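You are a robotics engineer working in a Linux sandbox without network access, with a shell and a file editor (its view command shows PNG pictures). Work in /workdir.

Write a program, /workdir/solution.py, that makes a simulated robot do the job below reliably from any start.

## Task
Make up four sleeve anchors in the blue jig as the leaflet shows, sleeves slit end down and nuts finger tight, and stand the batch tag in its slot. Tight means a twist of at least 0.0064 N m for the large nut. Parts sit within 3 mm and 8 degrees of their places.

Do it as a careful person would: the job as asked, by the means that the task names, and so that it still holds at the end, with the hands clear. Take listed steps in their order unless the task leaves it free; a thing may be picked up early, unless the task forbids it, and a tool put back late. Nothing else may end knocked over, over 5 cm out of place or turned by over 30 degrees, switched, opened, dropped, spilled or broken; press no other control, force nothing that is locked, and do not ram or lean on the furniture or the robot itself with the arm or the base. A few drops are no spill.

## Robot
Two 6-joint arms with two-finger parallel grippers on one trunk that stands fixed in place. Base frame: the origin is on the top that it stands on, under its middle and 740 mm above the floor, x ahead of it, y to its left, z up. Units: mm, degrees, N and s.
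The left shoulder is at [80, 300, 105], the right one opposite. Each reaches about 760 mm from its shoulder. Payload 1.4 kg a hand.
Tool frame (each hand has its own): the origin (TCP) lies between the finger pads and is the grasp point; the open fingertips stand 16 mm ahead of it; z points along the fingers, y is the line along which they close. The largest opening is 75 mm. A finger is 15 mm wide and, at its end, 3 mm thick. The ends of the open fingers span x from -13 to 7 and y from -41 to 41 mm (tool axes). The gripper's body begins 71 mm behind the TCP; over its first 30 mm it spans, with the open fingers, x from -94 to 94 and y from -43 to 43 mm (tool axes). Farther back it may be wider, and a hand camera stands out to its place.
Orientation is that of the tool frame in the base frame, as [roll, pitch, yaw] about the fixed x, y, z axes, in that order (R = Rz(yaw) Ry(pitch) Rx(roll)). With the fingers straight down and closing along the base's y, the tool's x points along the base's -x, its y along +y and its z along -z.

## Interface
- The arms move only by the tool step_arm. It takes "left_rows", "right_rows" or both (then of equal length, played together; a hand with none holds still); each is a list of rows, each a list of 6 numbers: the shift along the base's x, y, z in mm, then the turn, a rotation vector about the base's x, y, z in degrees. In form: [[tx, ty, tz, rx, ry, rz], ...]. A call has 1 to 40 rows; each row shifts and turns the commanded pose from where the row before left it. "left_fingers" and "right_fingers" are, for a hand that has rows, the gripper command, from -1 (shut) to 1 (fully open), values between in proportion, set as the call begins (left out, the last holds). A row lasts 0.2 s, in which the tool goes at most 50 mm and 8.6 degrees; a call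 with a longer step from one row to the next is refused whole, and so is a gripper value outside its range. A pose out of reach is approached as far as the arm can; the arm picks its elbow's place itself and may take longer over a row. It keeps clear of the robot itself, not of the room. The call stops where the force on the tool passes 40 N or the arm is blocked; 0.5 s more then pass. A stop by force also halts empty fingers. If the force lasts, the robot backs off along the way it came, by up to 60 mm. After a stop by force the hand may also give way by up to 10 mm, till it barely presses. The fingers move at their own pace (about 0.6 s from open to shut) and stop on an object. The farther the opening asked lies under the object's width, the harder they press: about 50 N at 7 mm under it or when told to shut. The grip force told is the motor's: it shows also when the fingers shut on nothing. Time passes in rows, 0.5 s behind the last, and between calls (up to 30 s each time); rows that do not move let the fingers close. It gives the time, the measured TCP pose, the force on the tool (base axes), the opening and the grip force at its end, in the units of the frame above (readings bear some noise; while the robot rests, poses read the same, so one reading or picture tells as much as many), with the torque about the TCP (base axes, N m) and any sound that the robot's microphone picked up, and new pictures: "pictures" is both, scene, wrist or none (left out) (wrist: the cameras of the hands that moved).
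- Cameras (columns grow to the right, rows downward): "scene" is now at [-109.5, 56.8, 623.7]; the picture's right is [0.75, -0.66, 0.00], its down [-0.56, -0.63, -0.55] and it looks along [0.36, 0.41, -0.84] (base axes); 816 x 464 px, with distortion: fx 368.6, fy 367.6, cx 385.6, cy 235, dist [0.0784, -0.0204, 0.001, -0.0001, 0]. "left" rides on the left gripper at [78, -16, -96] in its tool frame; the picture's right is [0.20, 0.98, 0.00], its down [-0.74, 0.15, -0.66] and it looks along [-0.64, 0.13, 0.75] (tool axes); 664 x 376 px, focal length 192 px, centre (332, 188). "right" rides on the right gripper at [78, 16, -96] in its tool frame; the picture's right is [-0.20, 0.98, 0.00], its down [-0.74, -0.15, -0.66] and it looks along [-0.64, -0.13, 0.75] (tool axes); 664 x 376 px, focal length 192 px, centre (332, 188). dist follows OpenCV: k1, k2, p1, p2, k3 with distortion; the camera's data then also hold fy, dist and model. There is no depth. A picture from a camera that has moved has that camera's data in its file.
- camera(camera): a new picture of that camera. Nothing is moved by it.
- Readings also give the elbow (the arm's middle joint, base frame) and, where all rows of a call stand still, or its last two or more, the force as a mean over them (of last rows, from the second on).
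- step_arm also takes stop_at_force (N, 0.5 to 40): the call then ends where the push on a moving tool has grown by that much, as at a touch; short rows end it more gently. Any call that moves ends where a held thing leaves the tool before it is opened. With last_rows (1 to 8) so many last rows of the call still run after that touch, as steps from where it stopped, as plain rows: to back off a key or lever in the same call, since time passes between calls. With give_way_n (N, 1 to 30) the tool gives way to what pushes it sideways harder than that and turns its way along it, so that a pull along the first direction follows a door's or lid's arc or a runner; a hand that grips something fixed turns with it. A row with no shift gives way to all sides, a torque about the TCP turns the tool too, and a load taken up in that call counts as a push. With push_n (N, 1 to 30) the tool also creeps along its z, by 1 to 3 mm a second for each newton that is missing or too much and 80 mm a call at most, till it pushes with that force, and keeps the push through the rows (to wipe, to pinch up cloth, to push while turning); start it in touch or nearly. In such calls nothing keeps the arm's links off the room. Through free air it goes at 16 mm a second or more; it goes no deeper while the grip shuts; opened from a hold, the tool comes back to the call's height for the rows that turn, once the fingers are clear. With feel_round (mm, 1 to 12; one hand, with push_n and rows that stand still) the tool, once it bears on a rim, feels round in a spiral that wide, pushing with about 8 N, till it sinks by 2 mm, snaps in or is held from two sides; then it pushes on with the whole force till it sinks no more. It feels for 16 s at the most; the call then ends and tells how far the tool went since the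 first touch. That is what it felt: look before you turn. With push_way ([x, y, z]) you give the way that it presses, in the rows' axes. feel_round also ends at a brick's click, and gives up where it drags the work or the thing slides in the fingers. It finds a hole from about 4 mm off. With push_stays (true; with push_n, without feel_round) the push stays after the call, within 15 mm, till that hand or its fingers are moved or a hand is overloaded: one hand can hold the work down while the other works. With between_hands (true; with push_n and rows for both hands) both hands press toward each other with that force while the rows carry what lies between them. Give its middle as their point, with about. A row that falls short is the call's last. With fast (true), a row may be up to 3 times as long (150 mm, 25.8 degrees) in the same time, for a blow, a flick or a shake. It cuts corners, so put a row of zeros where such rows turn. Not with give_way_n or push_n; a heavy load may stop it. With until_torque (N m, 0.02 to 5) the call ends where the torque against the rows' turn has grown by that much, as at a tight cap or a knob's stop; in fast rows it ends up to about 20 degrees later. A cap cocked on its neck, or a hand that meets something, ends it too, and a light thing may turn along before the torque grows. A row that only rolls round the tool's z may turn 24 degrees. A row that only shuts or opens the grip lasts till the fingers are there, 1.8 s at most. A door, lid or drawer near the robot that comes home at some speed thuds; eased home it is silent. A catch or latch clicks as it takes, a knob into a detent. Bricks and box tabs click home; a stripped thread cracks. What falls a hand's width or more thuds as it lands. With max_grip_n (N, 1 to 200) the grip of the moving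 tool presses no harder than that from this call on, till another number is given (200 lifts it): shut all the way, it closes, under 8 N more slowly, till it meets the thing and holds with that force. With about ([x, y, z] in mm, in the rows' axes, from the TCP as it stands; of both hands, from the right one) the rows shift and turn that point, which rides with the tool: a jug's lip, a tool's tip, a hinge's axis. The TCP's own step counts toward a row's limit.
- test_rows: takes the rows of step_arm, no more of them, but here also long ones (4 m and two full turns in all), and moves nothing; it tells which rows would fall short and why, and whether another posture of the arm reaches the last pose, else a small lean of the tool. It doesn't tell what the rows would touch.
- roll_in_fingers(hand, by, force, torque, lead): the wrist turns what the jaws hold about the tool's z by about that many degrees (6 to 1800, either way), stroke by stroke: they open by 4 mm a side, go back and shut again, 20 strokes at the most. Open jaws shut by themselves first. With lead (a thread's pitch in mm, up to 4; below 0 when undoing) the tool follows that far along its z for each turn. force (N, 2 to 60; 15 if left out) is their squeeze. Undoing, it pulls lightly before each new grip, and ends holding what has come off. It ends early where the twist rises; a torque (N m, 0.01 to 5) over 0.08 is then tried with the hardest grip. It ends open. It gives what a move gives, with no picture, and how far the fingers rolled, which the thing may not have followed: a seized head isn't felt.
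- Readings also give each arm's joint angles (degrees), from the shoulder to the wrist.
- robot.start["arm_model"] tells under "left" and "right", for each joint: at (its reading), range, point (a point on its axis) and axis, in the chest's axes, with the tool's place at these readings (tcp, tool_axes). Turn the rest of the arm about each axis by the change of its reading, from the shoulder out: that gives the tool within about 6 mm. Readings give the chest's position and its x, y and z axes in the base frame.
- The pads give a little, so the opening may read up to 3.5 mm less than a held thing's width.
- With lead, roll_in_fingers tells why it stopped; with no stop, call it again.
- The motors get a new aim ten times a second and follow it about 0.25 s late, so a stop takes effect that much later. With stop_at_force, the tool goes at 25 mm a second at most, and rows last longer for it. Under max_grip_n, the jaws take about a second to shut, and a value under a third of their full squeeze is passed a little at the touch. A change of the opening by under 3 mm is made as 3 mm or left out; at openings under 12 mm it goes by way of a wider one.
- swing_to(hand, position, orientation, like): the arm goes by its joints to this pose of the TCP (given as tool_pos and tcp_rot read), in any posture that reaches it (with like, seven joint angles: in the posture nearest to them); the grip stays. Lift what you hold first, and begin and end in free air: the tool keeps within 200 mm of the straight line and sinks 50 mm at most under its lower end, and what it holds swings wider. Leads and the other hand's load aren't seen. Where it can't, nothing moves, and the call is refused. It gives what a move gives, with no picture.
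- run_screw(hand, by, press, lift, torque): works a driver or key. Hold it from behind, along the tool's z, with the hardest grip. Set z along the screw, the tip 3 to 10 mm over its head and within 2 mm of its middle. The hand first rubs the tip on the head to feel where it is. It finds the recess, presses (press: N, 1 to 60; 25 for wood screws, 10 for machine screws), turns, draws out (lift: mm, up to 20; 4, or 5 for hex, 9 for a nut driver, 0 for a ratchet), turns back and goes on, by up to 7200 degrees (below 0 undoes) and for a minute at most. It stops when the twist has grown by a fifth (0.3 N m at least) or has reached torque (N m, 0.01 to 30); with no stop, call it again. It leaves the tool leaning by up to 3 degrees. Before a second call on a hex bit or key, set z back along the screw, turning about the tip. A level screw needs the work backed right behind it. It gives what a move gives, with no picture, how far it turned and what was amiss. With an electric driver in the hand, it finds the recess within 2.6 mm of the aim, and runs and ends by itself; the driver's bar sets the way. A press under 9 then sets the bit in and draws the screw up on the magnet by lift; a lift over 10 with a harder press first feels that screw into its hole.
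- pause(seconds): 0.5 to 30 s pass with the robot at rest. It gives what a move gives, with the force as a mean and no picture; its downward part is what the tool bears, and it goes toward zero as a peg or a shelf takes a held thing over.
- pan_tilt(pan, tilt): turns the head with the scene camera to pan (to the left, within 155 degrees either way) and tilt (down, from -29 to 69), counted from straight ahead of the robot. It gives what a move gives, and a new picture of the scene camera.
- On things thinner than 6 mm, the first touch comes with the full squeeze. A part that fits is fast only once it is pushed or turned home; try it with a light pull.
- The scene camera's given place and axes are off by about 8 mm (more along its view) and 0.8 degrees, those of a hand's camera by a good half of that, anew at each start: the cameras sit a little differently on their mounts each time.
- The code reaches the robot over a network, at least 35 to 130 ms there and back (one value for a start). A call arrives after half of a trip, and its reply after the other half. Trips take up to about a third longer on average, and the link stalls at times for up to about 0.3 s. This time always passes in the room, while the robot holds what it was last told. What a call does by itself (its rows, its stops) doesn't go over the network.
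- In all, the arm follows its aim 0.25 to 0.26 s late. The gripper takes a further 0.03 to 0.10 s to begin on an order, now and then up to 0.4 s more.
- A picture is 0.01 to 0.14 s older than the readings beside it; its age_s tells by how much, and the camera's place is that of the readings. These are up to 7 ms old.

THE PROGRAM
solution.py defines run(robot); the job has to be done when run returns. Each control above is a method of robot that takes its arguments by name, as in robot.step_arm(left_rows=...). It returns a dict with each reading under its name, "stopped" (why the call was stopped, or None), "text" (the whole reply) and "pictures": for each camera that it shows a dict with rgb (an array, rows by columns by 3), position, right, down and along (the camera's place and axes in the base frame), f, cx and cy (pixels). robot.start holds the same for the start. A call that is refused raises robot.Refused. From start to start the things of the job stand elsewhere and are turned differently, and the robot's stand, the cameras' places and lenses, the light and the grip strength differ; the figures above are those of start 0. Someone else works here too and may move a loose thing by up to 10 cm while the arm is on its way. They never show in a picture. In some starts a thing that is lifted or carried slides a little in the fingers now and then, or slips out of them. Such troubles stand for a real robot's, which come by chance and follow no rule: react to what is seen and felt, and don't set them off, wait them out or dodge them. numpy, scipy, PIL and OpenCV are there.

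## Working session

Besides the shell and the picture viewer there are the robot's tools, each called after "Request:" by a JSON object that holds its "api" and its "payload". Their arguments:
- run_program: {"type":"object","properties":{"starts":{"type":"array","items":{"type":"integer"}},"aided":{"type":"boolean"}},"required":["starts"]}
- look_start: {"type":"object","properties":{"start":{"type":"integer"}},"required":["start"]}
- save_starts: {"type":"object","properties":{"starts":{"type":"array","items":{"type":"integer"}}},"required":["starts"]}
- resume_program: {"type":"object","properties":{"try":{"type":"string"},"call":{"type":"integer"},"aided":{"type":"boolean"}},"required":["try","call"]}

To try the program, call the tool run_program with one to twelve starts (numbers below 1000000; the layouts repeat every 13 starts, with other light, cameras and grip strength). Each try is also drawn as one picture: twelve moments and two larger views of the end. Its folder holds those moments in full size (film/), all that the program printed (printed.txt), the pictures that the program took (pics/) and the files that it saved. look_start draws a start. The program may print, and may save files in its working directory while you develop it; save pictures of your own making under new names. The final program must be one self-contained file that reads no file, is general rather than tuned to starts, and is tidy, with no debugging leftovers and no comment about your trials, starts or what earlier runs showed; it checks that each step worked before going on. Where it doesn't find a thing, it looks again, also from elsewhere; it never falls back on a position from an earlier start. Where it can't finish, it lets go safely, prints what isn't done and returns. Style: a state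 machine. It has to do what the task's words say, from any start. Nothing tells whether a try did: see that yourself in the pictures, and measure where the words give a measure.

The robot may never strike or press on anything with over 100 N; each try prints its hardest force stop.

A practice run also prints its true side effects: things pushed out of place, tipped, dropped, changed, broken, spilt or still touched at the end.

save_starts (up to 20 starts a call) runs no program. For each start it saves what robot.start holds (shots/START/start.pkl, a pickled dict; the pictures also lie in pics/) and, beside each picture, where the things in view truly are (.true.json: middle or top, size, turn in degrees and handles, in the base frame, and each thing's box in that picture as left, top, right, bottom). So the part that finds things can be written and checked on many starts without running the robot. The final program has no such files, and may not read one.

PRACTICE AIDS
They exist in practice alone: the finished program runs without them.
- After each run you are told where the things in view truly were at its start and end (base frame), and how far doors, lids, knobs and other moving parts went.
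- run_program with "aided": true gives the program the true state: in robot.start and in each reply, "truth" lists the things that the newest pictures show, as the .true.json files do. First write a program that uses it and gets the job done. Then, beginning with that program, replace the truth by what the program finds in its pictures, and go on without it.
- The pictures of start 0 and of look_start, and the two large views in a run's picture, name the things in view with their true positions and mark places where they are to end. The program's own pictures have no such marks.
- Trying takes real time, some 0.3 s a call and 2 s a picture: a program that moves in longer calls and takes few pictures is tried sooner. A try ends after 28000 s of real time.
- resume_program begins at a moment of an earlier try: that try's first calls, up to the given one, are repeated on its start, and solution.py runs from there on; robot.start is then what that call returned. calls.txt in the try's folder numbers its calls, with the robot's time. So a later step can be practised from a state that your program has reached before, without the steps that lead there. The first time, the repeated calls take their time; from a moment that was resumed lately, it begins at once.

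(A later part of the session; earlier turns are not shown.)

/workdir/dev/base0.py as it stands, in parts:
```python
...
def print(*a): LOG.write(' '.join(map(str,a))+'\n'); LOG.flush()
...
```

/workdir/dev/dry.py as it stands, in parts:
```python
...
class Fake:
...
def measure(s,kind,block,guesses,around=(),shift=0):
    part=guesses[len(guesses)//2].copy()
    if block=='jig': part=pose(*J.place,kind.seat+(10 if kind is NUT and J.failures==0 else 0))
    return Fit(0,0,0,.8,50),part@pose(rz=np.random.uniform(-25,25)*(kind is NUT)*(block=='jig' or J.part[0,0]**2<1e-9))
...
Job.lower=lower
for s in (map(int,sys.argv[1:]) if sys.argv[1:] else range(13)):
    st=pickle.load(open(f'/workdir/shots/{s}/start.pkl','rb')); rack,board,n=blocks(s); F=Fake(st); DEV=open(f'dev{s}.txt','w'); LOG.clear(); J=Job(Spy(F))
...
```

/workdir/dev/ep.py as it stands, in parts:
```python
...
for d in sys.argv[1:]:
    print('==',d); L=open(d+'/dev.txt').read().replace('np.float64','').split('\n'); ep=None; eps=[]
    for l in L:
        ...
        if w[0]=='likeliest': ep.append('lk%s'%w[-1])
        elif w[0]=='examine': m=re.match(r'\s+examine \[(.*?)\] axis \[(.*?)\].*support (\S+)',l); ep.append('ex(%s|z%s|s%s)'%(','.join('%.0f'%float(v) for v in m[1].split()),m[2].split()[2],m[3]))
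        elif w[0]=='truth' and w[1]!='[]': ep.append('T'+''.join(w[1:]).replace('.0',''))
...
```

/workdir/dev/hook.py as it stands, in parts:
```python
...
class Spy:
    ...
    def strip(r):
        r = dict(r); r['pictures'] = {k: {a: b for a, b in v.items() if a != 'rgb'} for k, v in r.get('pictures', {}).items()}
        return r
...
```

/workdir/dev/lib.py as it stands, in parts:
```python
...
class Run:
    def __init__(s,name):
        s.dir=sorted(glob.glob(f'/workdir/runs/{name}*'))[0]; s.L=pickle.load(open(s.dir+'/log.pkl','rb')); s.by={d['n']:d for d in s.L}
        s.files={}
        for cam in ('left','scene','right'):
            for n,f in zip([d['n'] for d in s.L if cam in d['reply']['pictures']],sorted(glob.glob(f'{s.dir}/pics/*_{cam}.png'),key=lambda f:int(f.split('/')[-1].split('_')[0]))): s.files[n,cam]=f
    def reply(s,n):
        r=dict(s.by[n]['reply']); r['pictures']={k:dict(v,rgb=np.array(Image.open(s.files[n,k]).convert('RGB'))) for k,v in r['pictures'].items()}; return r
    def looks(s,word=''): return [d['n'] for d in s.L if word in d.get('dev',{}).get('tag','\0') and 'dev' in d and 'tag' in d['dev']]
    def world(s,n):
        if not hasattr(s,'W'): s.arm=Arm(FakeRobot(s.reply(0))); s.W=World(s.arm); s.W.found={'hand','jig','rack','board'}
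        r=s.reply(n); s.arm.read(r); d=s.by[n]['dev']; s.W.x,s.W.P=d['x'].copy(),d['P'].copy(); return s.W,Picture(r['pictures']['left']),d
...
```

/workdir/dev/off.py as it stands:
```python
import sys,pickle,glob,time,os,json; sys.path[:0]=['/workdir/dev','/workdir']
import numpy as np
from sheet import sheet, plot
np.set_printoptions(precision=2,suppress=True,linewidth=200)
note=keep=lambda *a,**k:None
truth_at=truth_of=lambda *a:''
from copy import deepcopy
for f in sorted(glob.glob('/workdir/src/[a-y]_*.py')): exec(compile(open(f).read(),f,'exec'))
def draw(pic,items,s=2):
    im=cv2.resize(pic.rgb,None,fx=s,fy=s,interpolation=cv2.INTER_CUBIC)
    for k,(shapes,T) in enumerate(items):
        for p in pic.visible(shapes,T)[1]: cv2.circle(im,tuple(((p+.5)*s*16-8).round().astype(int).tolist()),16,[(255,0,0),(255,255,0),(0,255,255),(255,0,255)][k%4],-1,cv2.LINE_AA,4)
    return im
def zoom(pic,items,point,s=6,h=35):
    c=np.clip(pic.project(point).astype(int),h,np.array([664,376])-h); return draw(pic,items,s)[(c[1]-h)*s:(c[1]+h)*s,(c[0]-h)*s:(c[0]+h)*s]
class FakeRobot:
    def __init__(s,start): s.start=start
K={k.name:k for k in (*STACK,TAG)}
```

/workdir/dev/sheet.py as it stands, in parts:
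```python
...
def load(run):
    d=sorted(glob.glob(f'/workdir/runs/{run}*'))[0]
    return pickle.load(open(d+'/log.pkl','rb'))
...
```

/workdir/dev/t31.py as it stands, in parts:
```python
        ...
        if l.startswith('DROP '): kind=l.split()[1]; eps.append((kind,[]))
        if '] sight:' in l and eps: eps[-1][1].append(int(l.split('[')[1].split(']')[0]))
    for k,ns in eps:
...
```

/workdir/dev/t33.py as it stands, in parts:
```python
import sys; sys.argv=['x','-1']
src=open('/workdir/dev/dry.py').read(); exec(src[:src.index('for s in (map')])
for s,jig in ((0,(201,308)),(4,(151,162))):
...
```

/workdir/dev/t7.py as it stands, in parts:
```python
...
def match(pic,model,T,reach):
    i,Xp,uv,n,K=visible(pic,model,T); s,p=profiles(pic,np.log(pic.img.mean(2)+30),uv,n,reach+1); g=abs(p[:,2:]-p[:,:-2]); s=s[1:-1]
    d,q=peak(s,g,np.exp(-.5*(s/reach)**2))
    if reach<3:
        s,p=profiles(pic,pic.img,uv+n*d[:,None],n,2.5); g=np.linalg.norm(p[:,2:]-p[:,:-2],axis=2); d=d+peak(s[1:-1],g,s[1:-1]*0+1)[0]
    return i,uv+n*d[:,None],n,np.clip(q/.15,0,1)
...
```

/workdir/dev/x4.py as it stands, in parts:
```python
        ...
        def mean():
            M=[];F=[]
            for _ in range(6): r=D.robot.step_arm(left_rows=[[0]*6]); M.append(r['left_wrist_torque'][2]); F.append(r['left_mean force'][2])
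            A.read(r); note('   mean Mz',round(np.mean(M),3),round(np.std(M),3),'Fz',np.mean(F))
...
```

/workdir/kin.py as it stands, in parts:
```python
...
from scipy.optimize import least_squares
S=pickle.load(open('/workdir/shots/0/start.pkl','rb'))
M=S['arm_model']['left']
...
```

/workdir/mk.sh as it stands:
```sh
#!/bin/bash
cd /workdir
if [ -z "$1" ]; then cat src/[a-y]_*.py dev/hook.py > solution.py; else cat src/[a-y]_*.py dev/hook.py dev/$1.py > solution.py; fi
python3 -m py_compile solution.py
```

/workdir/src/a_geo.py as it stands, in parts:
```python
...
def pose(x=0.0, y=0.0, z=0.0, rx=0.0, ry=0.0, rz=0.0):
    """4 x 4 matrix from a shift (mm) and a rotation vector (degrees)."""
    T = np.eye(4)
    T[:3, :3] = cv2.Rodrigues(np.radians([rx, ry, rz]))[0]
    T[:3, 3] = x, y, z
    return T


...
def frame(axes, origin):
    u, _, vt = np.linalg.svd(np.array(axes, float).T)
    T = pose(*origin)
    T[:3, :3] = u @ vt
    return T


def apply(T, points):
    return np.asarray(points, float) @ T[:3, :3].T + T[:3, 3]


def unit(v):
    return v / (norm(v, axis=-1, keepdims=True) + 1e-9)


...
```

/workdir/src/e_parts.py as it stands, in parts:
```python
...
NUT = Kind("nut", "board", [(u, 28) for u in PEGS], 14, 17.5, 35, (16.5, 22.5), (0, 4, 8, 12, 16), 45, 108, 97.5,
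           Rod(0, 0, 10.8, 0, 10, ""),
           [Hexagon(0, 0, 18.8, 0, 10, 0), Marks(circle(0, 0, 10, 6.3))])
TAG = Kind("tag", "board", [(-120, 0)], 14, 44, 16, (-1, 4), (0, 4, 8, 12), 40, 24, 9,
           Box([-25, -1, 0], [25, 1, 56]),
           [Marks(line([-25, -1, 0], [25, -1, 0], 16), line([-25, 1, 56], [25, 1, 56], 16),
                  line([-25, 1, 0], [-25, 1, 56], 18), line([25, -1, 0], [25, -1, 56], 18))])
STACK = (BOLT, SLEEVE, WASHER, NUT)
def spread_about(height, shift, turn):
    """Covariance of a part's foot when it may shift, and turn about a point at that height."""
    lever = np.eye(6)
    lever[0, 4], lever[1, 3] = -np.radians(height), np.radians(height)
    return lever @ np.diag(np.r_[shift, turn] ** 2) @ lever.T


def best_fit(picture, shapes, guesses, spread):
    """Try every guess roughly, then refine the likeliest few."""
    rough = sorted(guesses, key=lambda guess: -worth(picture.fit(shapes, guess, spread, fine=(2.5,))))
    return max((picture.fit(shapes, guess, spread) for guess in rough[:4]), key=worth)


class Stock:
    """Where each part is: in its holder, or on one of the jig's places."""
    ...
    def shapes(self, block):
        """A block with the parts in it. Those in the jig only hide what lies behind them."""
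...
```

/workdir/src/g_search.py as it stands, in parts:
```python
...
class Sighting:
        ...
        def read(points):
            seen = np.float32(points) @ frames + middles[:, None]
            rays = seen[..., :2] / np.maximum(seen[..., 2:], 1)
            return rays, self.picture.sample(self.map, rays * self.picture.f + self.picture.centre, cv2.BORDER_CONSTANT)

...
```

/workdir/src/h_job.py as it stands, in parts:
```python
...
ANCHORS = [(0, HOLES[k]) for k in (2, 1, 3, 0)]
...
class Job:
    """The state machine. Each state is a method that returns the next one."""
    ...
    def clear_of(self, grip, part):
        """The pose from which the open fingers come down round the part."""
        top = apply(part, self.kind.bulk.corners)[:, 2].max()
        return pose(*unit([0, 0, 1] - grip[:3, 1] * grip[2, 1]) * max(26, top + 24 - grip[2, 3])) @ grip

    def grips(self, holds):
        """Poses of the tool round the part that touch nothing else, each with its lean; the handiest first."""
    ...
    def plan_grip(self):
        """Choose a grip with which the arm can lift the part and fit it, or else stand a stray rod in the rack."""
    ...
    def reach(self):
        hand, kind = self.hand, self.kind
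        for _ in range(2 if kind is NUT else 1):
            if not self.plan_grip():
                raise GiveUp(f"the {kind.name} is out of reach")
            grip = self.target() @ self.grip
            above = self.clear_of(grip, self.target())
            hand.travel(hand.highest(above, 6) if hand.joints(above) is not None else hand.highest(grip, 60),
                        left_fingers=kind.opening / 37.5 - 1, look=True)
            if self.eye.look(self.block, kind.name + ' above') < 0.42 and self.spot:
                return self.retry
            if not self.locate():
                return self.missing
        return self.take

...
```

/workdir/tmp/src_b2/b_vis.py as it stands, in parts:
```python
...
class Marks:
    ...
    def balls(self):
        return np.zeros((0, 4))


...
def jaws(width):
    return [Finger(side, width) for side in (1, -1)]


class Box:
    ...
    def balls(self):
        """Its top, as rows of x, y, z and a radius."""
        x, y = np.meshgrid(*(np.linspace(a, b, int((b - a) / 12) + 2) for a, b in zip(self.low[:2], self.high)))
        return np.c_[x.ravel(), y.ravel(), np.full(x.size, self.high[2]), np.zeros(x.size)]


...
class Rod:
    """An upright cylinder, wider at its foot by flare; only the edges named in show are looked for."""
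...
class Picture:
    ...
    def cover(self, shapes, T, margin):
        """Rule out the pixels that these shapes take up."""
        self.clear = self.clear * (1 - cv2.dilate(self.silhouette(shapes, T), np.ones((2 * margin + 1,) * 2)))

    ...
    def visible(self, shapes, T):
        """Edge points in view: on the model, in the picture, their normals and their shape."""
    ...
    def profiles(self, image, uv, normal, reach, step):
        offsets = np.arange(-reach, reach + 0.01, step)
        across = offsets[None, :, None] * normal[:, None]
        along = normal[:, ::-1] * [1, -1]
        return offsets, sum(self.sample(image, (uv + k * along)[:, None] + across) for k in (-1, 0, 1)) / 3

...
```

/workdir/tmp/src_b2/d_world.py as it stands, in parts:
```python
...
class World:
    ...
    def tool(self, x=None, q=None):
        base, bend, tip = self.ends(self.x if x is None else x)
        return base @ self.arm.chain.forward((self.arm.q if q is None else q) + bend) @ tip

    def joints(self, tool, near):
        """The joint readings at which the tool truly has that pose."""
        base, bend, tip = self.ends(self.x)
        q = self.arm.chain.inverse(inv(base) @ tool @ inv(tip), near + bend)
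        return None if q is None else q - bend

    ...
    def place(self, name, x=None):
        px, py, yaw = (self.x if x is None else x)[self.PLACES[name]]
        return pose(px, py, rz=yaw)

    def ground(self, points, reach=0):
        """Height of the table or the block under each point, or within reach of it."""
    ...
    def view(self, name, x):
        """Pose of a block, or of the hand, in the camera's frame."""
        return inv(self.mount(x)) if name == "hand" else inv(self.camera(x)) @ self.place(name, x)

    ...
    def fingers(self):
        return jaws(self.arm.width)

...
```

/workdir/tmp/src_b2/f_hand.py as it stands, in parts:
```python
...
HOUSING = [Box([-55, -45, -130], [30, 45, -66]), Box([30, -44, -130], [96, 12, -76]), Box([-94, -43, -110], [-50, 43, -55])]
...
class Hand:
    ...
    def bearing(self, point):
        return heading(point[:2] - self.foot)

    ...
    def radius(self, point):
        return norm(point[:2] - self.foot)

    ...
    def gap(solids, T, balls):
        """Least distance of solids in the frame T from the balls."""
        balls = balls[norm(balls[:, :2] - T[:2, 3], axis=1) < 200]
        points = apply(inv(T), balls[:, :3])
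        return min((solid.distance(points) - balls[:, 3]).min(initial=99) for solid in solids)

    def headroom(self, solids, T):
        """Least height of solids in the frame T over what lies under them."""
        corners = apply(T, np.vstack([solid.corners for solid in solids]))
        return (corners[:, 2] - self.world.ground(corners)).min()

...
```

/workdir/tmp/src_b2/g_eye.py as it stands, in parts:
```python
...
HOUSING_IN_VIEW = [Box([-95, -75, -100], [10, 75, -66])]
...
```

View /workdir/tmp/a.png

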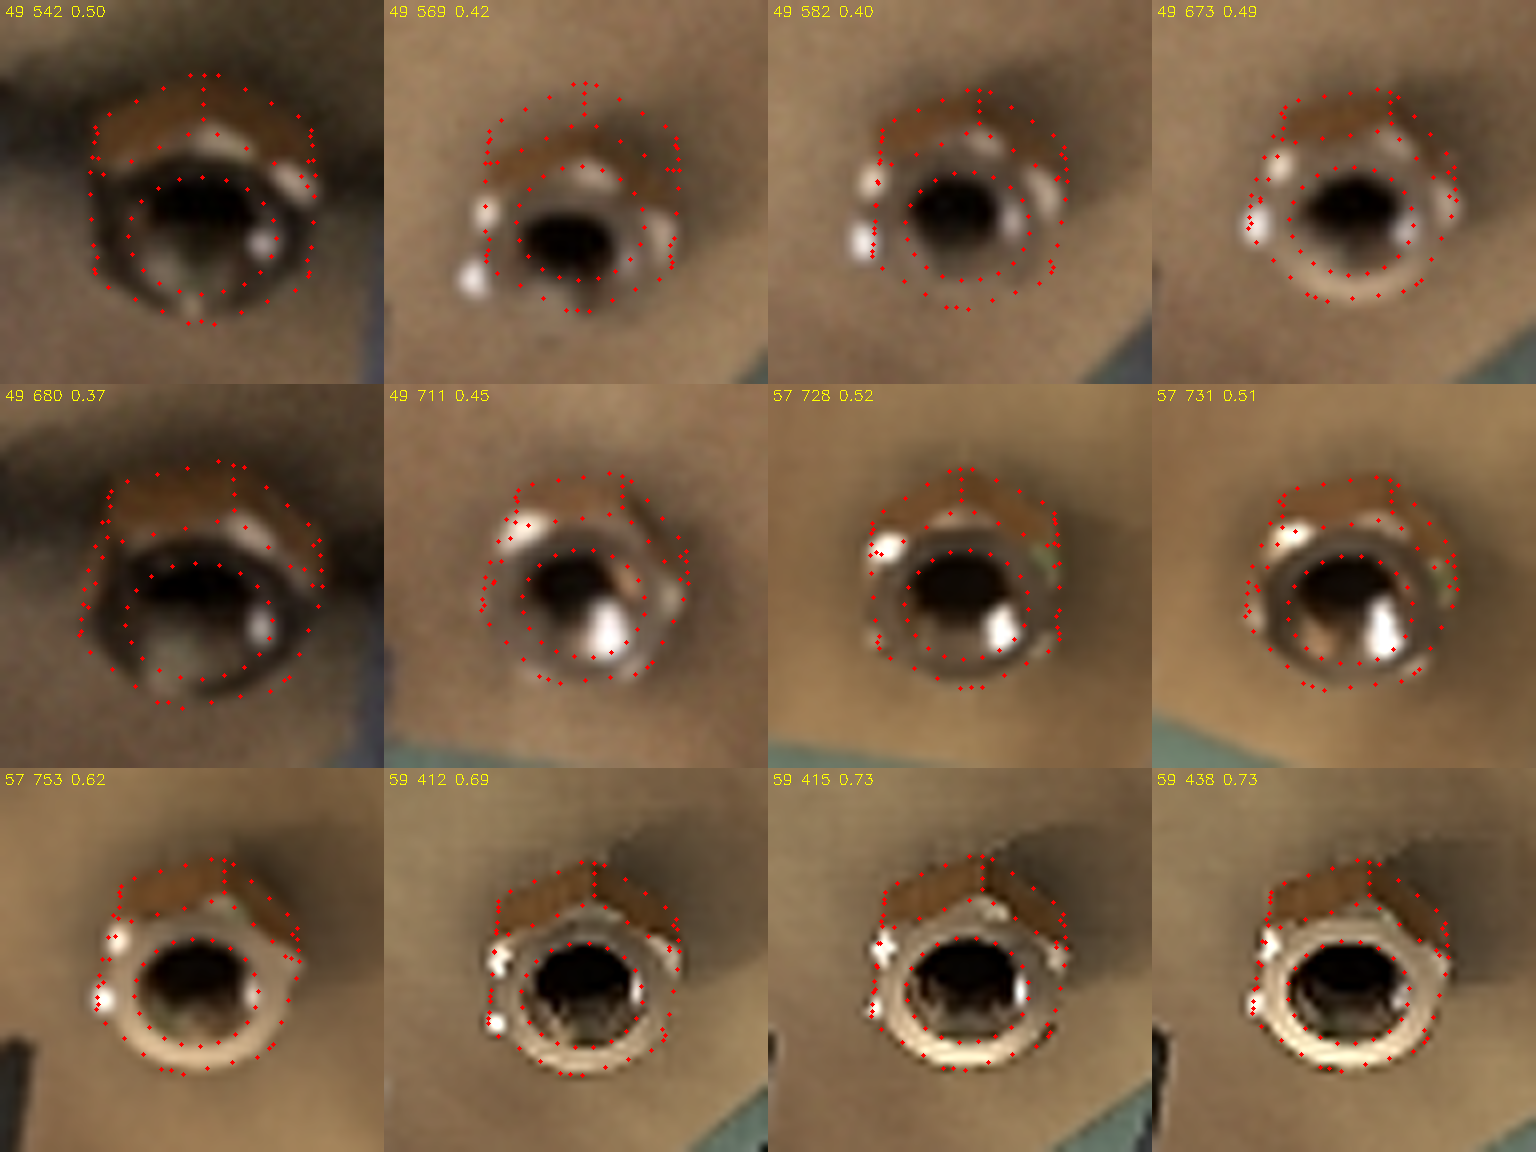

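```bash
cd /workdir && cat > dev/t35.py <<'E'
# sharpness per run, and present/absent scores for nuts on the board
exec(open('/workdir/dev/lib.py').read())
import re
for d in sorted(glob.glob('/workdir/runs/02[1-8]_*')):
    name=d.split('/')[-1]
    if not os.path.exists(d+'/log.pkl'): continue
    R=Run(name); ns=R.looks('nut above')
    if not ns: continue
    pres=[];absent=[];sh=[]
    for n in ns[:12]:
        W,pic,dv=R.world(n); hv=W.view('hand',W.x)
        X,uv,nn,o=pic.visible(W.fingers(),hv); off,val=pic.profiles(pic.smooth,uv,nn,5,.5); g=norm(val[:,2:]-val[:,:-2],axis=2)
        sh.append(np.median(g.max(1)/(g.sum(1)/2)))
        pic.cover(W.fingers()+HOUSING_IN_VIEW,hv,1); view=W.view('board',W.x)
        for spot in NUT.spots:
            f=best_fit(pic,NUT.outline,[view@pose(*spot,14,rz=a) for a in range(0,60,5)],spread_about(0,(.7,.7,.6),(.4,.4,2)))
            dist=norm(apply(W.place('board'),[*spot,0])[:2]-W.tool()[:2,3])
            if f.count>50 and dist<70: (pres if spot in dv['kept']['nut'] else absent).append(f.score)
    txt=open(d+'/dev.txt').read(); ins={}
    kind=None
    for l in txt.split('\n'):
        if l.startswith('CHECK'): kind=l.split()[1]
        m=re.match(r'\s+inspect (\S+)/',l)
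        if m and ('TRUTH' in l or 1): ins.setdefault(kind[0],[]).append(float(m[1]))
    print(name,'sharp %.2f'%np.median(sh),'present %.2f..%.2f'%(min(pres,default=0),np.median(pres or [0])),'absent',np.round(sorted(absent)[-2:],2),'ins med',{k:round(float(np.median(v)),2) for k,v in ins.items()})
E
python3 dev/t35.py 2>&1 | cut -c1-200
```

```text
021_start16 sharp 0.37 present 0.42..0.53 absent [0.01 0.01] ins med {'b': 0.76, 's': 0.58, 'w': 0.6, 't': 0.88}
021_start17 sharp 0.43 present 0.57..0.60 absent [0. 0.] ins med {'b': 0.81, 's': 0.71, 'w': 0.63}
021_start19 sharp 0.40 present 0.40..0.54 absent [0.01 0.01] ins med {'b': 0.8, 's': 0.69, 'w': 0.62, 't': 0.87}
021_start21 sharp 0.46 present 0.45..0.62 absent [0. 0.] ins med {'b': 0.86, 's': 0.73, 'w': 0.59, 't': 0.86}
021_start22 sharp 0.45 present 0.41..0.59 absent [0.01 0.01] ins med {'b': 0.8, 's': 0.71, 'w': 0.64, 't': 0.84}
021_start23 sharp 0.43 present 0.42..0.52 absent [0. 0.] ins med {'b': 0.77, 's': 0.7, 'w': 0.62, 't': 0.9}
021_start24 sharp 0.53 present 0.01..0.63 absent [0. 0.] ins med {'b': 0.83, 's': 0.76, 'w': 0.72}
021_start25 sharp 0.42 present 0.36..0.58 absent [0.01 0.01] ins med {'b': 0.81, 's': 0.68, 'w': 0.64, 't': 0.84}
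022_start26 sharp 0.36 present 0.00..0.28 absent [] ins med {}
022_start28 sharp 0.44 present 0.58..0.64 absent [0.26 0.34] ins med {}
022_start32 sharp 0.48 present 0.52..0.63 absent [0.52 0.61] ins med {}
022_start35 sharp 0.31 present 0.02..0.03 absent [] ins med {}
022_start37 sharp 0.32 present 0.36..0.45 absent [0. 0.] ins med {}
022_start38 sharp 0.41 present 0.43..0.54 absent [0. 0.] ins med {}
025_start39 sharp 0.42 present 0.50..0.64 absent [0.41 0.64] ins med {'b': 0.14, 's': 0.65, 'w': 0.3, 'n': 0.34}
027_start43 sharp 0.51 present 0.58..0.67 absent [0.02 0.02] ins med {'b': 0.79, 's': 0.78, 'w': 0.71, 'n': 0.66, 't': 0.74}
027_start45 sharp 0.38 present 0.48..0.57 absent [0. 0.] ins med {'b': 0.79, 's': 0.65, 'w': 0.62, 'n': 0.48, 't': 0.87}
027_start53 sharp 0.45 present 0.32..0.58 absent [0.5  0.51] ins med {'b': 0.78, 's': 0.71, 'w': 0.66, 'n': 0.66, 't': 0.88}
027_start54 sharp 0.49 present 0.62..0.67 absent [0.02 0.02] ins med {'b': 0.82, 's': 0.69, 'w': 0.77, 'n': 0.64, 't': 0.84}
028_start43 sharp 0.51 present 0.00..0.70 absent [0.13 0.34] ins med {'b': 0.78, 's': 0.77, 'w': 0.33, 'n': 0.63}
028_start49 sharp 0.32 present 0.45..0.46 absent [0.49 0.49] ins med {'b': 0.5, 's': 0.53, 'w': 0.65, 'n': 0.54}
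028_start55 sharp 0.49 present 0.56..0.69 absent [0.17 0.17] ins med {'b': 0.75, 's': 0.64, 'w': 0.75, 'n': 0.65}
028_start57 sharp 0.41 present 0.43..0.61 absent [0.55 0.58] ins med {'b': 0.29, 's': 0.26, 'w': 0.71, 'n': 0.63, 't': 0.77}
028_start59 sharp 0.53 present 0.58..0.63 absent [0.4  0.41] ins med {'b': 0.77, 's': 0.69, 'w': 0.76, 'n': 0.65}
```

```bash
cd /workdir && cat > dev/t36.py <<'E'
exec(open('/workdir/dev/lib.py').read())
def ratio(rgb):
    g=np.float32(rgb[...,1]); o=[]
    for s in (.6,2):
        b=cv2.GaussianBlur(g,(0,0),s); o.append(np.percentile(np.hypot(cv2.Sobel(b,-1,1,0),cv2.Sobel(b,-1,0,1)),99.7))
    return o[0]/o[1]
for name in ('028_start49','022_start37','027_start45','021_start16','027_start53','027_start43'):
    R=Run(name); print(name,'ratio',np.round(np.percentile([ratio(R.reply(n)['pictures']['left']['rgb']) for n in R.looks('')[::8]],[10,50,90]),2))
    for a in (0,.7,1.5):
        def prep(n,margin):
            W,pic,dv=R.world(n); pic.smooth=pic.smooth+a*(pic.smooth-cv2.GaussianBlur(pic.smooth,(0,0),1.4)); pic.cover(W.fingers()+HOUSING_IN_VIEW,W.view('hand',W.x),margin); st=Stock(); st.kept,st.fitted=dv['kept'],dv['fitted']; return W,pic,dv,st
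        pres=[];absent=[];jig=[];ins={};noins={}
        for n in R.looks('nut above')[:10]:
            W,pic,dv,st=prep(n,1); view=W.view('board',W.x)
            for spot in NUT.spots:
                f=best_fit(pic,NUT.outline,[view@pose(*spot,14,rz=a) for a in range(0,60,5)],spread_about(0,(.7,.7,.6),(.4,.4,2)))
                dist=norm(apply(W.place('board'),[*spot,0])[:2]-W.tool()[:2,3])
                if f.count>50 and dist<25: pres.append(f.score)
        for n in R.looks('hover')[:16]:
            W,pic,dv,st=prep(n,3); f=W.measure(pic,'jig',st.shapes('jig'),W.x,W.P,()); jig.append(f.score)
        for kind in STACK:
          for n in R.looks(kind.name+' check')[:5]:
            W,pic,dv,st=prep(n,1); view=W.view('jig',W.x); tool=(inv(W.place('jig'))@W.tool())[:2,3]
            around = [Rod(0, 0, radius, -kind.seat, top - kind.seat, "") for radius, top in {"bolt": [(23, 35)], "sleeve": [(23, 35), (6, 108)], "washer": [(6, 108)]}.get(kind.name, [])]
            for place in ANCHORS:
                if norm(tool-place)>65: continue
                gs=[view@pose(*place,kind.seat+z,rz=r) for z in np.arange(-2,20,1.5) for r in range(0,60 if kind is NUT else 1,10)]
                f=best_fit(pic,kind.outline+around,gs,spread_about(0,(.7,.7,.6),(.4,.4,2 if kind is NUT else .1)))
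                if f.count>20: (ins if place in dv['fitted'][kind.name] else noins).setdefault(kind.name[0],[]).append(f.score)
        r=lambda v:'%.2f/%.2f'%(min(v),np.median(v)) if len(v) else '-'
        print('   a',a,'nut',r(pres),'jig',r(jig),'ins',{k:r(v) for k,v in ins.items()},'absent',{k:'%.2f'%max(v) for k,v in noins.items()})
E
python3 dev/t36.py 2>&1 | cut -c1-220
```

```text
028_start49 ratio [1.67 1.79 1.86]
   a 0 nut 0.31/0.43 jig 0.25/0.56 ins {'b': '0.11/0.51', 's': '0.49/0.52', 'w': '0.62/0.68', 'n': '0.54/0.54'} absent {'b': '0.08', 's': '0.34', 'w': '0.27', 'n': '0.41'}
   a 0.7 nut 0.38/0.48 jig 0.27/0.59 ins {'b': '0.14/0.58', 's': '0.54/0.56', 'w': '0.65/0.74', 'n': '0.57/0.57'} absent {'b': '0.10', 's': '0.38', 'w': '0.29', 'n': '0.47'}
   a 1.5 nut 0.43/0.51 jig 0.33/0.60 ins {'b': '0.19/0.62', 's': '0.57/0.57', 'w': '0.66/0.75', 'n': '0.60/0.60'} absent {'b': '0.14', 's': '0.43', 'w': '0.32', 'n': '0.50'}
022_start37 ratio [1.72 1.77 1.8 ]
   a 0 nut 0.36/0.37 jig - ins {} absent {}
   a 0.7 nut 0.43/0.48 jig - ins {} absent {}
   a 1.5 nut 0.49/0.54 jig - ins {} absent {}
027_start45 ratio [1.88 1.94 2.01]
   a 0 nut 0.48/0.53 jig 0.57/0.62 ins {'b': '0.54/0.79', 's': '0.53/0.67', 'w': '0.58/0.72', 'n': '0.41/0.47'} absent {'b': '0.07', 's': '0.37', 'w': '0.31', 'n': '0.43'}
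   a 0.7 nut 0.55/0.58 jig 0.59/0.65 ins {'b': '0.59/0.80', 's': '0.58/0.70', 'w': '0.63/0.72', 'n': '0.43/0.50'} absent {'b': '0.08', 's': '0.39', 'w': '0.33', 'n': '0.46'}
   a 1.5 nut 0.58/0.63 jig 0.60/0.66 ins {'b': '0.58/0.80', 's': '0.63/0.72', 'w': '0.64/0.72', 'n': '0.47/0.51'} absent {'b': '0.10', 's': '0.41', 'w': '0.37', 'n': '0.49'}
021_start16 ratio [1.8  1.85 1.92]
   a 0 nut 0.42/0.48 jig 0.53/0.60 ins {'b': '0.53/0.72', 's': '0.51/0.58', 'w': '0.62/0.75', 'n': '0.45/0.51'} absent {'b': '0.06', 's': '0.35', 'w': '0.23', 'n': '0.48'}
   a 0.7 nut 0.47/0.55 jig 0.53/0.62 ins {'b': '0.59/0.74', 's': '0.55/0.62', 'w': '0.68/0.77', 'n': '0.50/0.56'} absent {'b': '0.10', 's': '0.39', 'w': '0.26', 'n': '0.52'}
   a 1.5 nut 0.51/0.59 jig 0.53/0.63 ins {'b': '0.61/0.75', 's': '0.60/0.64', 'w': '0.68/0.77', 'n': '0.47/0.58'} absent {'b': '0.15', 's': '0.42', 'w': '0.33', 'n': '0.53'}
027_start53 ratio [2.04 2.24 2.3 ]
   a 0 nut 0.32/0.50 jig 0.53/0.61 ins {'b': '0.65/0.74', 's': '0.65/0.71', 'w': '0.58/0.73', 'n': '0.41/0.62'} absent {'b': '0.07', 's': '0.23', 'w': '0.29', 'n': '0.44'}
   a 0.7 nut 0.40/0.58 jig 0.56/0.64 ins {'b': '0.69/0.77', 's': '0.69/0.75', 'w': '0.62/0.74', 'n': '0.47/0.68'} absent {'b': '0.09', 's': '0.26', 'w': '0.32', 'n': '0.46'}
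   a 1.5 nut 0.46/0.63 jig 0.58/0.66 ins {'b': '0.73/0.76', 's': '0.71/0.74', 'w': '0.68/0.73', 'n': '0.52/0.69'} absent {'b': '0.11', 's': '0.35', 'w': '0.37', 'n': '0.48'}
027_start43 ratio [2.28 2.42 2.49]
   a 0 nut 0.66/0.69 jig 0.51/0.66 ins {'b': '0.69/0.84', 's': '0.75/0.82', 'w': '0.69/0.75', 'n': '0.59/0.67'} absent {'b': '0.07', 's': '0.36', 'w': '0.33', 'n': '0.50'}
   a 0.7 nut 0.71/0.73 jig 0.54/0.69 ins {'b': '0.72/0.84', 's': '0.74/0.83', 'w': '0.70/0.77', 'n': '0.64/0.69'} absent {'b': '0.10', 's': '0.37', 'w': '0.37', 'n': '0.60'}
   a 1.5 nut 0.72/0.74 jig 0.55/0.70 ins {'b': '0.73/0.84', 's': '0.75/0.83', 'w': '0.72/0.77', 'n': '0.65/0.70'} absent {'b': '0.17', 's': '0.46', 'w': '0.40', 'n': '0.63'}
```

```bash
cd /workdir && grep -l twist runs/*/dev.txt; for f in $(grep -l "  twist" runs/*/dev.txt | tail -4); do echo $f; grep -E "twist|^TIGHTEN|^RUN_DOWN" $f | awk '{if($1=="twist")printf "%s ",$3; else printf "\n %s ",$1}'; echo; done; grep -A75 "^RUN_DOWN" runs/018_start2/dev.txt | head -120 | cut -c1-190 | grep -v "^      \." | head -40
python3 - <<'E'
import pickle,numpy as np
L=pickle.load(open('/workdir/runs/018_start2/log.pkl','rb'))
t=[];cur=[]
for e in L:
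    if e['call']=='step_arm' and e['kw'].get('left_rows')==[[0]*6] and 'left_fingers' not in e['kw']: cur.append(e['reply']['left_wrist_torque'][2])
    else:
        if len(cur)>=6: t.append(cur)
        cur=[]
print(len(t),np.mean([np.std(c,ddof=1) for c in t])); print(np.array(t[:6]))
print([e['reply']['text'] for e in L if e['call']=='step_arm' and e['kw'].get('left_rows')==[[0]*6]][-5])
E
```

```text
runs/010_start1/dev.txt
runs/018_start2/dev.txt
runs/018_start2/dev.txt

 RUN_DOWN 
 free 
 idle 
 free 
 idle 
 RUN_DOWN 
 TIGHTEN 1.62 2.12 0.00 
 RUN_DOWN 
 free 
 idle 
 free 
 idle 
 RUN_DOWN 
 TIGHTEN 2.25 4.88 3.12 
 RUN_DOWN 
 free 
 idle 
 free 
 idle 
 RUN_DOWN 
 TIGHTEN 4.25 3.00 0.50 
 RUN_DOWN 
 free 
 idle 
 free 
 idle 
 RUN_DOWN 
 TIGHTEN 6.00 3.00 5.37 
RUN_DOWN nut (0, 28) t 623.20
  [382] nut check: h85 jig 50/149 shift [ 0.13 -0.29  0.01]
    inspect 0.65/76 [ 0.29 -0.01 11.55  0.01  0.   40.41] 
    stroke 106.53 [-0.4  -1.19 -0.4 ] [0. 0. 0. 0. 0. 0.] [0.9 0.8 4.1] [-0.02, -0.02, 0.04] 18.50
    back [-1.29  0.54  0.28]
    stroke 105.65 [-0.92 -0.71 -0.34] [ 0.9  -0.37 -0.2   0.23  0.54 -0.2 ] [1.2 0.1 4.1] [0.01, 0.03, 0.04] 18.50
    back [-0.07  0.57  0.67]
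    stroke 104.78 [ 0.08 -0.61  0.56] [ 0.95 -0.77 -0.67  0.73  0.73 -0.67] [ 3.2 -0.6  1.5] [0.05, 0.02, 0.09] 18.50
    back [ 0.24 -0.82 -0.9 ]
    stroke 103.90 [-0.   -0.52 -0.84] [ 0.79 -0.2  -0.04  1.34  1.16 -0.04] [1.2 0.5 1.1] [0.01, -0.01, 0.02] 18.50
    back [-0.56  0.43 -0.48]
    stroke 103.03 [ 0.74 -0.24 -0.31] [ 1.18 -0.49  0.3   1.26  1.82  0.3 ] [1.3 0.3 1.6] [0.01, -0.03, 0.02] 18.50
    back [ 1.15 -0.6  -0.22]
    stroke 102.15 [-0.43 -0.43 -0.22] [ 0.38 -0.07  0.46  0.92  2.43  0.46] [1.1 0.  0.8] [-0.03, 0.06, 0.01] 18.50
    free twist 2.00
    idle twist 1.75
    back [0.94 0.73 0.26]
    stroke 101.28 [-0.18 -0.05  0.31] [-0.28 -0.59  0.27  1.08  2.4   0.27] [ 2.  -0.4  2.6] [0.01, 0.0, 0.05] 18.50
    back [-0.97 -0.2  -0.09]
    stroke 100.40 [ 0.42 -0.05 -0.02] [ 0.4  -0.45  0.33  1.23  2.6   0.33] [ 1.2 -1.1 -0.7] [-0.02, -0.02, 0.02] 18.50
    back [-0.05 -0.27 -0.6 ]
    stroke 99.53 [ 0.36 -0.44 -0.41] [ 0.43 -0.26  0.75  0.92  2.86  0.75] [3.  0.9 1.3] [0.0, -0.01, 0.03] 18.50
    free twist 2.88
    idle twist 1.00
    back [ 0.15 -0.16  0.98]
    stroke 98.65 [0.22 0.34 0.85] [ 0.32 -0.15  0.06  0.63  3.53  0.06] [2.1 0.1 3.7] [-0.03, 0.02, 0.02] 18.50
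    back [-0.85  0.57 -0.14]
    stroke 97.78 [ 0.23 -0.05  0.02] [ 0.92 -0.55  0.16  1.79  3.56  0.16] [1.5 0.6 1.9] [-0.03, -0.03, -0.02] 18.50
--
RUN_DOWN nut (0, 28) t 737.70
  [463] nut check: h89 jig 51/154 shift [0.14 0.08 0.05]
    inspect 0.67/76 [-0.04  0.31  2.36 -0.02 -0.   40.73] 
TIGHTEN nut (0, 28) t 739.30
    stroke 97.62 [-0.08 -0.79 -0.58] [0. 0. 0. 0. 0. 0.] [ 0.9 -1.5 10. ] [-0.12, 0.08, 0.08] 18.20
    twist 3.62 1.62
    back [0.04 1.63 0.83]
    stroke 97.50 [-0.66 -2.44  0.33] [-0.03 -1.14 -0.58  0.27  0.25 -0.58] [-0.3 -0.3 11.9] [-0.16, 0.09, 0.07] 18.20
    twist 4.25 2.12
    back [0.46 0.28 0.65]
    stroke 97.50 [-0.43 -0.6  -0.19] [-0.35 -1.34 -1.03 -0.12  0.73 -1.03] [ 0.   0.  11.3] [-0.15, 0.1, 0.08] 18.20
40 0.018846295006022484
[[ 0.04  0.01  0.    0.    0.03  0.04  0.02  0.02]
 [ 0.02 -0.03  0.04  0.05  0.02  0.01  0.01  0.02]
 [ 0.06  0.03  0.03  0.03  0.01 -0.01  0.04  0.04]
 [ 0.01  0.02  0.02  0.03  0.   -0.01  0.02 -0.01]
 [ 0.05  0.07  0.03  0.02  0.05  0.03  0.    0.04]
 [ 0.05  0.02  0.03  0.02  0.03  0.01 -0.01  0.01]]
time: 1488.1
left_tool_pos: [211.2, 222.8, 116.1]
left_tcp_rot: [179.2, 2.3, 64.4]
left_ft_force: [-0.6, -0.1, 1.3]
left_mean force: [-0.41, 0.54, 0.19]
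left_wrist_torque: [-0.02, -0.02, 0.01]
left_gripper_width: 28.1
left_finger_force: 0.0
left_joint angles: [39.6, -22.5, 0.0, 124.2, 77.0, 88.0, -76.0]
left_elbow: [-1.9, 352.0, 348.9]
right_tool_pos: [396.0, -295.8, 124.7]
right_tcp_rot: [179.6, -1.1, 179.9]
right_ft_force: [-1.2, 0.0, -1.1]
right_mean force: [-0.16, 0.01, 0.01]
right_wrist_torque: [-0.02, 0.0, -0.01]
right_gripper_width: 74.9
right_finger_force: 0.0
right_joint angles: [0.4, 25.5, 0.0, 73.5, 82.1, 89.6, 0.5]
right_elbow: [194.1, -298.8, 343.2]
left joints allow a turn about the tool's z of: [40.0, -220.0]
chest position: [-0.0, 0.1, 105.0]
chest axes: [[1.0, 0.0, 0.0], [0.0, 1.0, 0.0], [0.0, 0.0, 1.0]]
head pan, tilt: [41.8, 53.8]
```

```bash
cd /workdir && grep -B22 -A6 "STOPPED stopped in row 6" runs/028_start55/dev.txt | sed 's/np.float64//g; s/  */ /g' | cut -c1-230; grep -h -B6 "^DROPPED stopped\|left the" runs/0[12][0-7]_*/dev.txt | sed 's/np.float64//g; s/  */ /g' | cut -c1-200 | head -60
```

```text
 down 110 err [0.7 0.15 0.25] [0. 0.]
 . 488 [226.36 284.35 125.54] F [3.1 0.4 3.5] w 18.20 
 down 108 err [0.56 0.17 0.21] [0. 0.]
 . 489 [225.87 283.6 125.66] F [2.4 1.8 4.8] w 18.20 
 down 106 err [ 0.2 -0.59 2.34] [0. 0.]
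 . 490 [225.75 284.76 125.32] F [ 0.4 -0.7 8. ] w 18.20 
 down 103 err [0.05 0.59 5. ] [0. 0.]
START_THREAD nut (0, -28) t 941.20
 . 491 [225.78 285.32 125.15] F [0.4 0.2 4.2] w 18.20 
 . 492 [225.99 285.9 125.14] F [-0.2 -1.3 2.6] w 18.20 
 . 493 [225.19 285.52 123.73] F [ 1. -1. 1.5] w 35.30 
CHECK nut (0, -28) t 946.20
 . 494 [223.97 286.24 133.92] F [-0.6 0.5 -1.1] w 35.30 
 . 495 [223.97 286.02 133.92] F [-1.4 0.8 -1. ] w 35.30 
 [495] nut check: h91 jig 86/93 shift [ 0.25 -0.26 -0.07]
 inspect 0.64/76 [ 0.4 -0.08 11.56 0.01 0.02 20.2 ] ('TRUTH', [215.0, 282.0, 112.0], -67.0, 0)
JUDGE nut (0, -28) t 948.30
<LAMBDA> nut (0, -28) t 948.30
CHOOSE nut (0, -28) t 948.30
APPROACH tag ((-10.1), (150.55)) t 948.30
 travel legs 1 gap 15.30
 . 496 [236.99 322.23 139.81] F [-1.5 -0.5 -0.7] w 15.50 stopped in row 6 (left hand): the held thing left the tool; the commanded pose is now the measured one 
STOPPED stopped in row 6 (left hand): the held thing left the tool; the commanded pose is now the measured one
RECOVER tag ((-10.1), (150.55)) t 950.20
 . 497 [237. 321.73 139.69] F [0.4 0.6 0.7] w 15.50 
CHOOSE tag ((-10.1), (150.55)) t 951.40
APPROACH tag ((-10.1), (150.55)) t 951.40
 travel legs 1 gap 16.77
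 . 498 [173.98 543.24 165.01] F [-0.5 -0.9 -1.7] w 15.50 
```

```bash
cd /workdir && grep -B7 -A3 "^DROPPED" runs/01[0-9]_*/dev.txt runs/02[0134]_*/dev.txt | sed 's/np.float64//g; s/  */ /g' | cut -c1-200 | head -50; cat > dev/t37.py <<'E'
# replay the planner on the stray of a run: t37 run substring-of-GIVEUP index
import sys; args=sys.argv[1:]; sys.argv=['x','-1']
src=open('/workdir/dev/dry.py').read(); exec(src[:src.index('for s in (map')])
import re
for name in args:
    d=glob.glob(f'/workdir/runs/{name}*')[0]; LL=pickle.load(open(d+'/log.pkl','rb')); by={e['n']:e for e in LL}; lines=open(d+'/dev.txt').read().split('\n')
    st=pickle.load(open('/workdir/shots/0/start.pkl','rb')); st.update({k:v for k,v in LL[0]['reply'].items() if k!='pictures'})
    for i,l in enumerate(lines):
        if '] sight:' in l: n=int(l.split('[')[1].split(']')[0])
        if l.strip().startswith('examine'): m=re.match(r'\s+examine \[(.*?)\] axis \[(.*?)\]',l); mid=np.array(m[1].split(),float); ax=unit(np.array(m[2].split(),float))
        if l.startswith('REACH'): kind={k.name:k for k in (*STACK,TAG)}[l.split()[1]]
        if l.startswith('GIVEUP') and 'out of reach' in l:
            F=Fake(st); J=Job(F); dv=by[n]['dev']; J.world.x=dv['x'].copy(); J.world.found|={'jig','rack','board'}; J.stock.kept,J.stock.fitted=dv['kept'],dv['fitted']; J.kind=kind; J.place=ANCHORS[len(dv['fitted'][kind.name])]; hand=J.hand
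            side=unit(np.cross(ax,[.3,.1,-1])); X=frame([np.cross(side,ax),side,ax],mid)@pose(z=-kind.length/2)
            J.block,J.part,J.spot='jig',inv(J.world.place('jig'))@X,None
            print(name,kind.name,mid,ax,'r %.0f b %.0f'%(hand.radius(mid),hand.bearing(mid)),'plan',J.plan_grip())
            holds=kind.holds(True) if not kind.rod else [(0, kind.length * share, lean) for lean in (90, -90, 75, -75, 105, -105, 60, -60, -120, 120) for share in (0.5, 0.7, 0.3)]
            G=list(J.grips(holds)); print('   grips',len(G),'joints',sum(hand.joints(g,3) is not None for g,_ in G),'clear',sum(hand.joints(g,3) is not None and hand.joints(J.clear_of(g,X),3) is not None for g,_ in G))
            f=hand.fits_in; out=[]
            def spy(T,width,balls,margin):
                standing = balls[(balls[:, 3] > 0) | (balls[:, 2] > J.world.ground(balls[:, :3]) + 25)]
                out.append((hand.gap(jaws(width),T,standing),hand.gap(jaws(width),T,balls),hand.gap(HOUSING,T,balls),hand.headroom(HOUSING,T))); return False
            hand.fits_in=spy; list(J.grips(holds)); out=np.array(out); print('   tried',len(out), out[np.argsort(-out.min(1))[:2]].round() if len(out) else '')
E
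./mk.sh x6; python3 dev/t37.py 028_start43 028_start55 028_start57 028_start59
```

```text
runs/019_start4/dev.txt- . 125 [ 133.55 -121.54 54.72] F [0.8 1.4 0.3] w 30.40 
runs/019_start4/dev.txt- . 126 [ 133.55 -121.54 54.71] F [ 0. -0.6 0.1] w 30.40 
runs/019_start4/dev.txt- [126] sleeve around: h91 rack 53/476 shift [0.14 0.04 0.05]
runs/019_start4/dev.txt- . 127 [ 133.09 -121.95 53.41] F [ 0.6 -1.5 1.9] w 14.80 
runs/019_start4/dev.txt-LIFT sleeve (0, 28) t 235.30
runs/019_start4/dev.txt- . 128 [ 133.84 -121.4 77.66] F [ 0.2 0.6 -2.1] w 14.80 
runs/019_start4/dev.txt- . 129 [ 134.34 -121.76 172.18] F [-0.8 1.6 -1.5] w 0.00 stopped in row 6 (left hand): the held thing left the tool; the commanded pose is now the measured one 
runs/019_start4/dev.txt:DROPPED time: 238.7
runs/019_start4/dev.txt-left_tool_pos: [132.8, -132.3, 178.6]
runs/019_start4/dev.txt-left_tcp_rot: [-177.0, 23.1, 102.4]
runs/019_start4/dev.txt-left_ft_force: [-0.8, 1.6, -1.5]
028_start43 bolt [277.63 431.94   7.07] [-0.99 -0.13 -0.01] r 254 b 31 plan False
   grips 0 joints 0 clear 0
   tried 0 
028_start43 sleeve [  97.57 -172.73    8.56] [ 0.57 -0.82  0.  ] r 474 b -85 plan False
   grips 30 joints 14 clear 12
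   tried 30 [[50. 26. 47. 46.]
 [50. 26. 47. 46.]]
028_start43 nut [108.72 531.23  19.09] [ 0. -0.  1.] r 236 b 78 plan True
   grips 33 joints 33 clear 33
   tried 36 [[29.  3. 14. 65.]
 [29.  3. 14. 65.]]
028_start43 nut [108.62 531.02  19.15] [-0.  0.  1.] r 236 b 78 plan True
   grips 33 joints 33 clear 33
   tried 36 [[29.  3. 14. 65.]
 [29.  3. 14. 65.]]
028_start55 bolt [257.76 157.4    7.51] [-0.99  0.11  0.  ] r 244 b -36 plan False
   grips 0 joints 0 clear 0
   tried 0 
028_start57 sleeve [151.55 336.22   8.46] [-1.    0.06 -0.  ] r 98 b 22 plan True
   grips 2 joints 2 clear 2
   tried 18 [[44. 36. 19. 35.]
 [44. 36. 19. 35.]]
028_start57 washer [169.16 488.43   2.19] [0. 0. 1.] r 218 b 60 plan False
   grips 0 joints 0 clear 0
   tried 22 [[17. -0. 13. 21.]
 [17. -0. 13. 21.]]
028_start59 bolt [207.96  -4.76  40.45] [ 0.49 -0.87  0.  ] r 339 b -64 plan False
   grips 0 joints 0 clear 0
   tried 18 [[-7. -7.  9. 71.]
 [-7. -7.  9. 71.]]
028_start59 sleeve [199.72   6.59  41.02] [-0.45  0.89 -0.  ] r 325 b -65 plan True
   grips 1 joints 1 clear 1
   tried 30 [[ 6.  2. 42. 60.]
 [ 6.  2. 42. 60.]]
```

```bash
cd /workdir && python3 - <<'E'
import pickle,numpy as np,collections
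d='runs/028_start43'; L=pickle.load(open(d+'/log.pkl','rb')); lines=open(d+'/dev.txt').read().split('\n'); by={e['n']:e for e in L}
for i,l in enumerate(lines):
    if '] sight:' in l: n=int(l.split('[')[1].split(']')[0])
    if l.startswith('GIVEUP') and 'out of reach' in l:
        print(l,n,by[n]['reply']['left_joint angles']); k=n+1; c=collections.Counter()
        while by[k]['call']=='test_rows': c[by[k]['reply']['text'][:260].replace('\n',' | ')[:int(200)]]+=1; k+=1
        print('  ',k-n-1)
        for t,m in c.most_common(4): print('    ',m,t)
E
grep -A3 -B12 "STOPPED out of reach" runs/028_start43/dev.txt | sed 's/np.float64//g; s/  */ /g' | cut -c1-260 | grep -E "reach|travel" | head -14
```

```text
GIVEUP the bolt is out of reach 110 [-38.7, -12.4, 0.0, 124.8, 56.0, 66.0, -66.2]
   0
GIVEUP the sleeve is out of reach 179 [85.6, 40.6, 0.0, 59.3, 61.9, 83.4, -27.8]
   12
     2 left hand would fall short: row 2, 3 (row 2: the arm would meet the other arm; short by 9.0 mm and 1.0 degrees; no clear posture reaches the last pose from here)
     2 left hand would fall short: row 2, 3 (row 2: the arm would meet the other arm; short by 25.0 mm and 3.0 degrees; no clear posture reaches the last pose from here)
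     2 left hand would fall short: row 3 (row 3: the arm would meet the robot's body; short by 26.0 mm and 0.0 degrees; no clear posture reaches the last pose from here)
     2 left hand would fall short: row 2, 3 (row 2: the arm would meet the robot's body; short by 7.0 mm and 1.0 degrees; no clear posture reaches the last pose from here)
GIVEUP the nut is out of reach 504 [-88.9, -14.7, 0.0, 128.0, 54.7, 65.1, -66.5]
   344
     258 left hand would fall short: row 1, 2, 3, 4, 5 (row 1: the arm would meet the robot's body; short by 271.0 mm and 41.0 degrees; another posture of the arm reaches the last pose)
     86 every row is in reach
GIVEUP the nut is out of reach 919 [-89.4, -15.7, 0.0, 128.4, 55.2, 65.1, -67.1]
   344
     258 left hand would fall short: row 1, 2, 3, 4, 5 (row 1: the arm would meet the robot's body; short by 320.0 mm and 54.0 degrees; another posture of the arm reaches the last pose)
     86 every row is in reach
 travel legs 2 gap 31.46
 travel legs 1 gap 33.11
 travel legs 1 gap 41.85
 . 318 [222.58 321.91 64.68] F [ 1.1 -0.6 1.1] w 30.10 ["left hand out of reach, approached as far as the arm can: row 3 (row 3: the arm would meet the robot's body; short by 3.0 mm and 3.0 degrees)"]
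STOPPED out of reach
 travel legs 1 gap 99.00
 travel legs 1 gap 79.44
 travel legs 1 gap 80.01
 travel legs 1 gap 40.76
 . 1351 [128.92 402.76 81.73] F [-0.2 1.6 1.4] w 30.10 ["left hand out of reach, approached as far as the arm can: row 7 (row 7: the arm would meet the robot's body; short by 3.0 mm and 5.0 degrees)"]
STOPPED out of reach
 travel legs 1 gap 99.00
 travel legs 1 gap 78.97
 travel legs 1 gap 79.66
```

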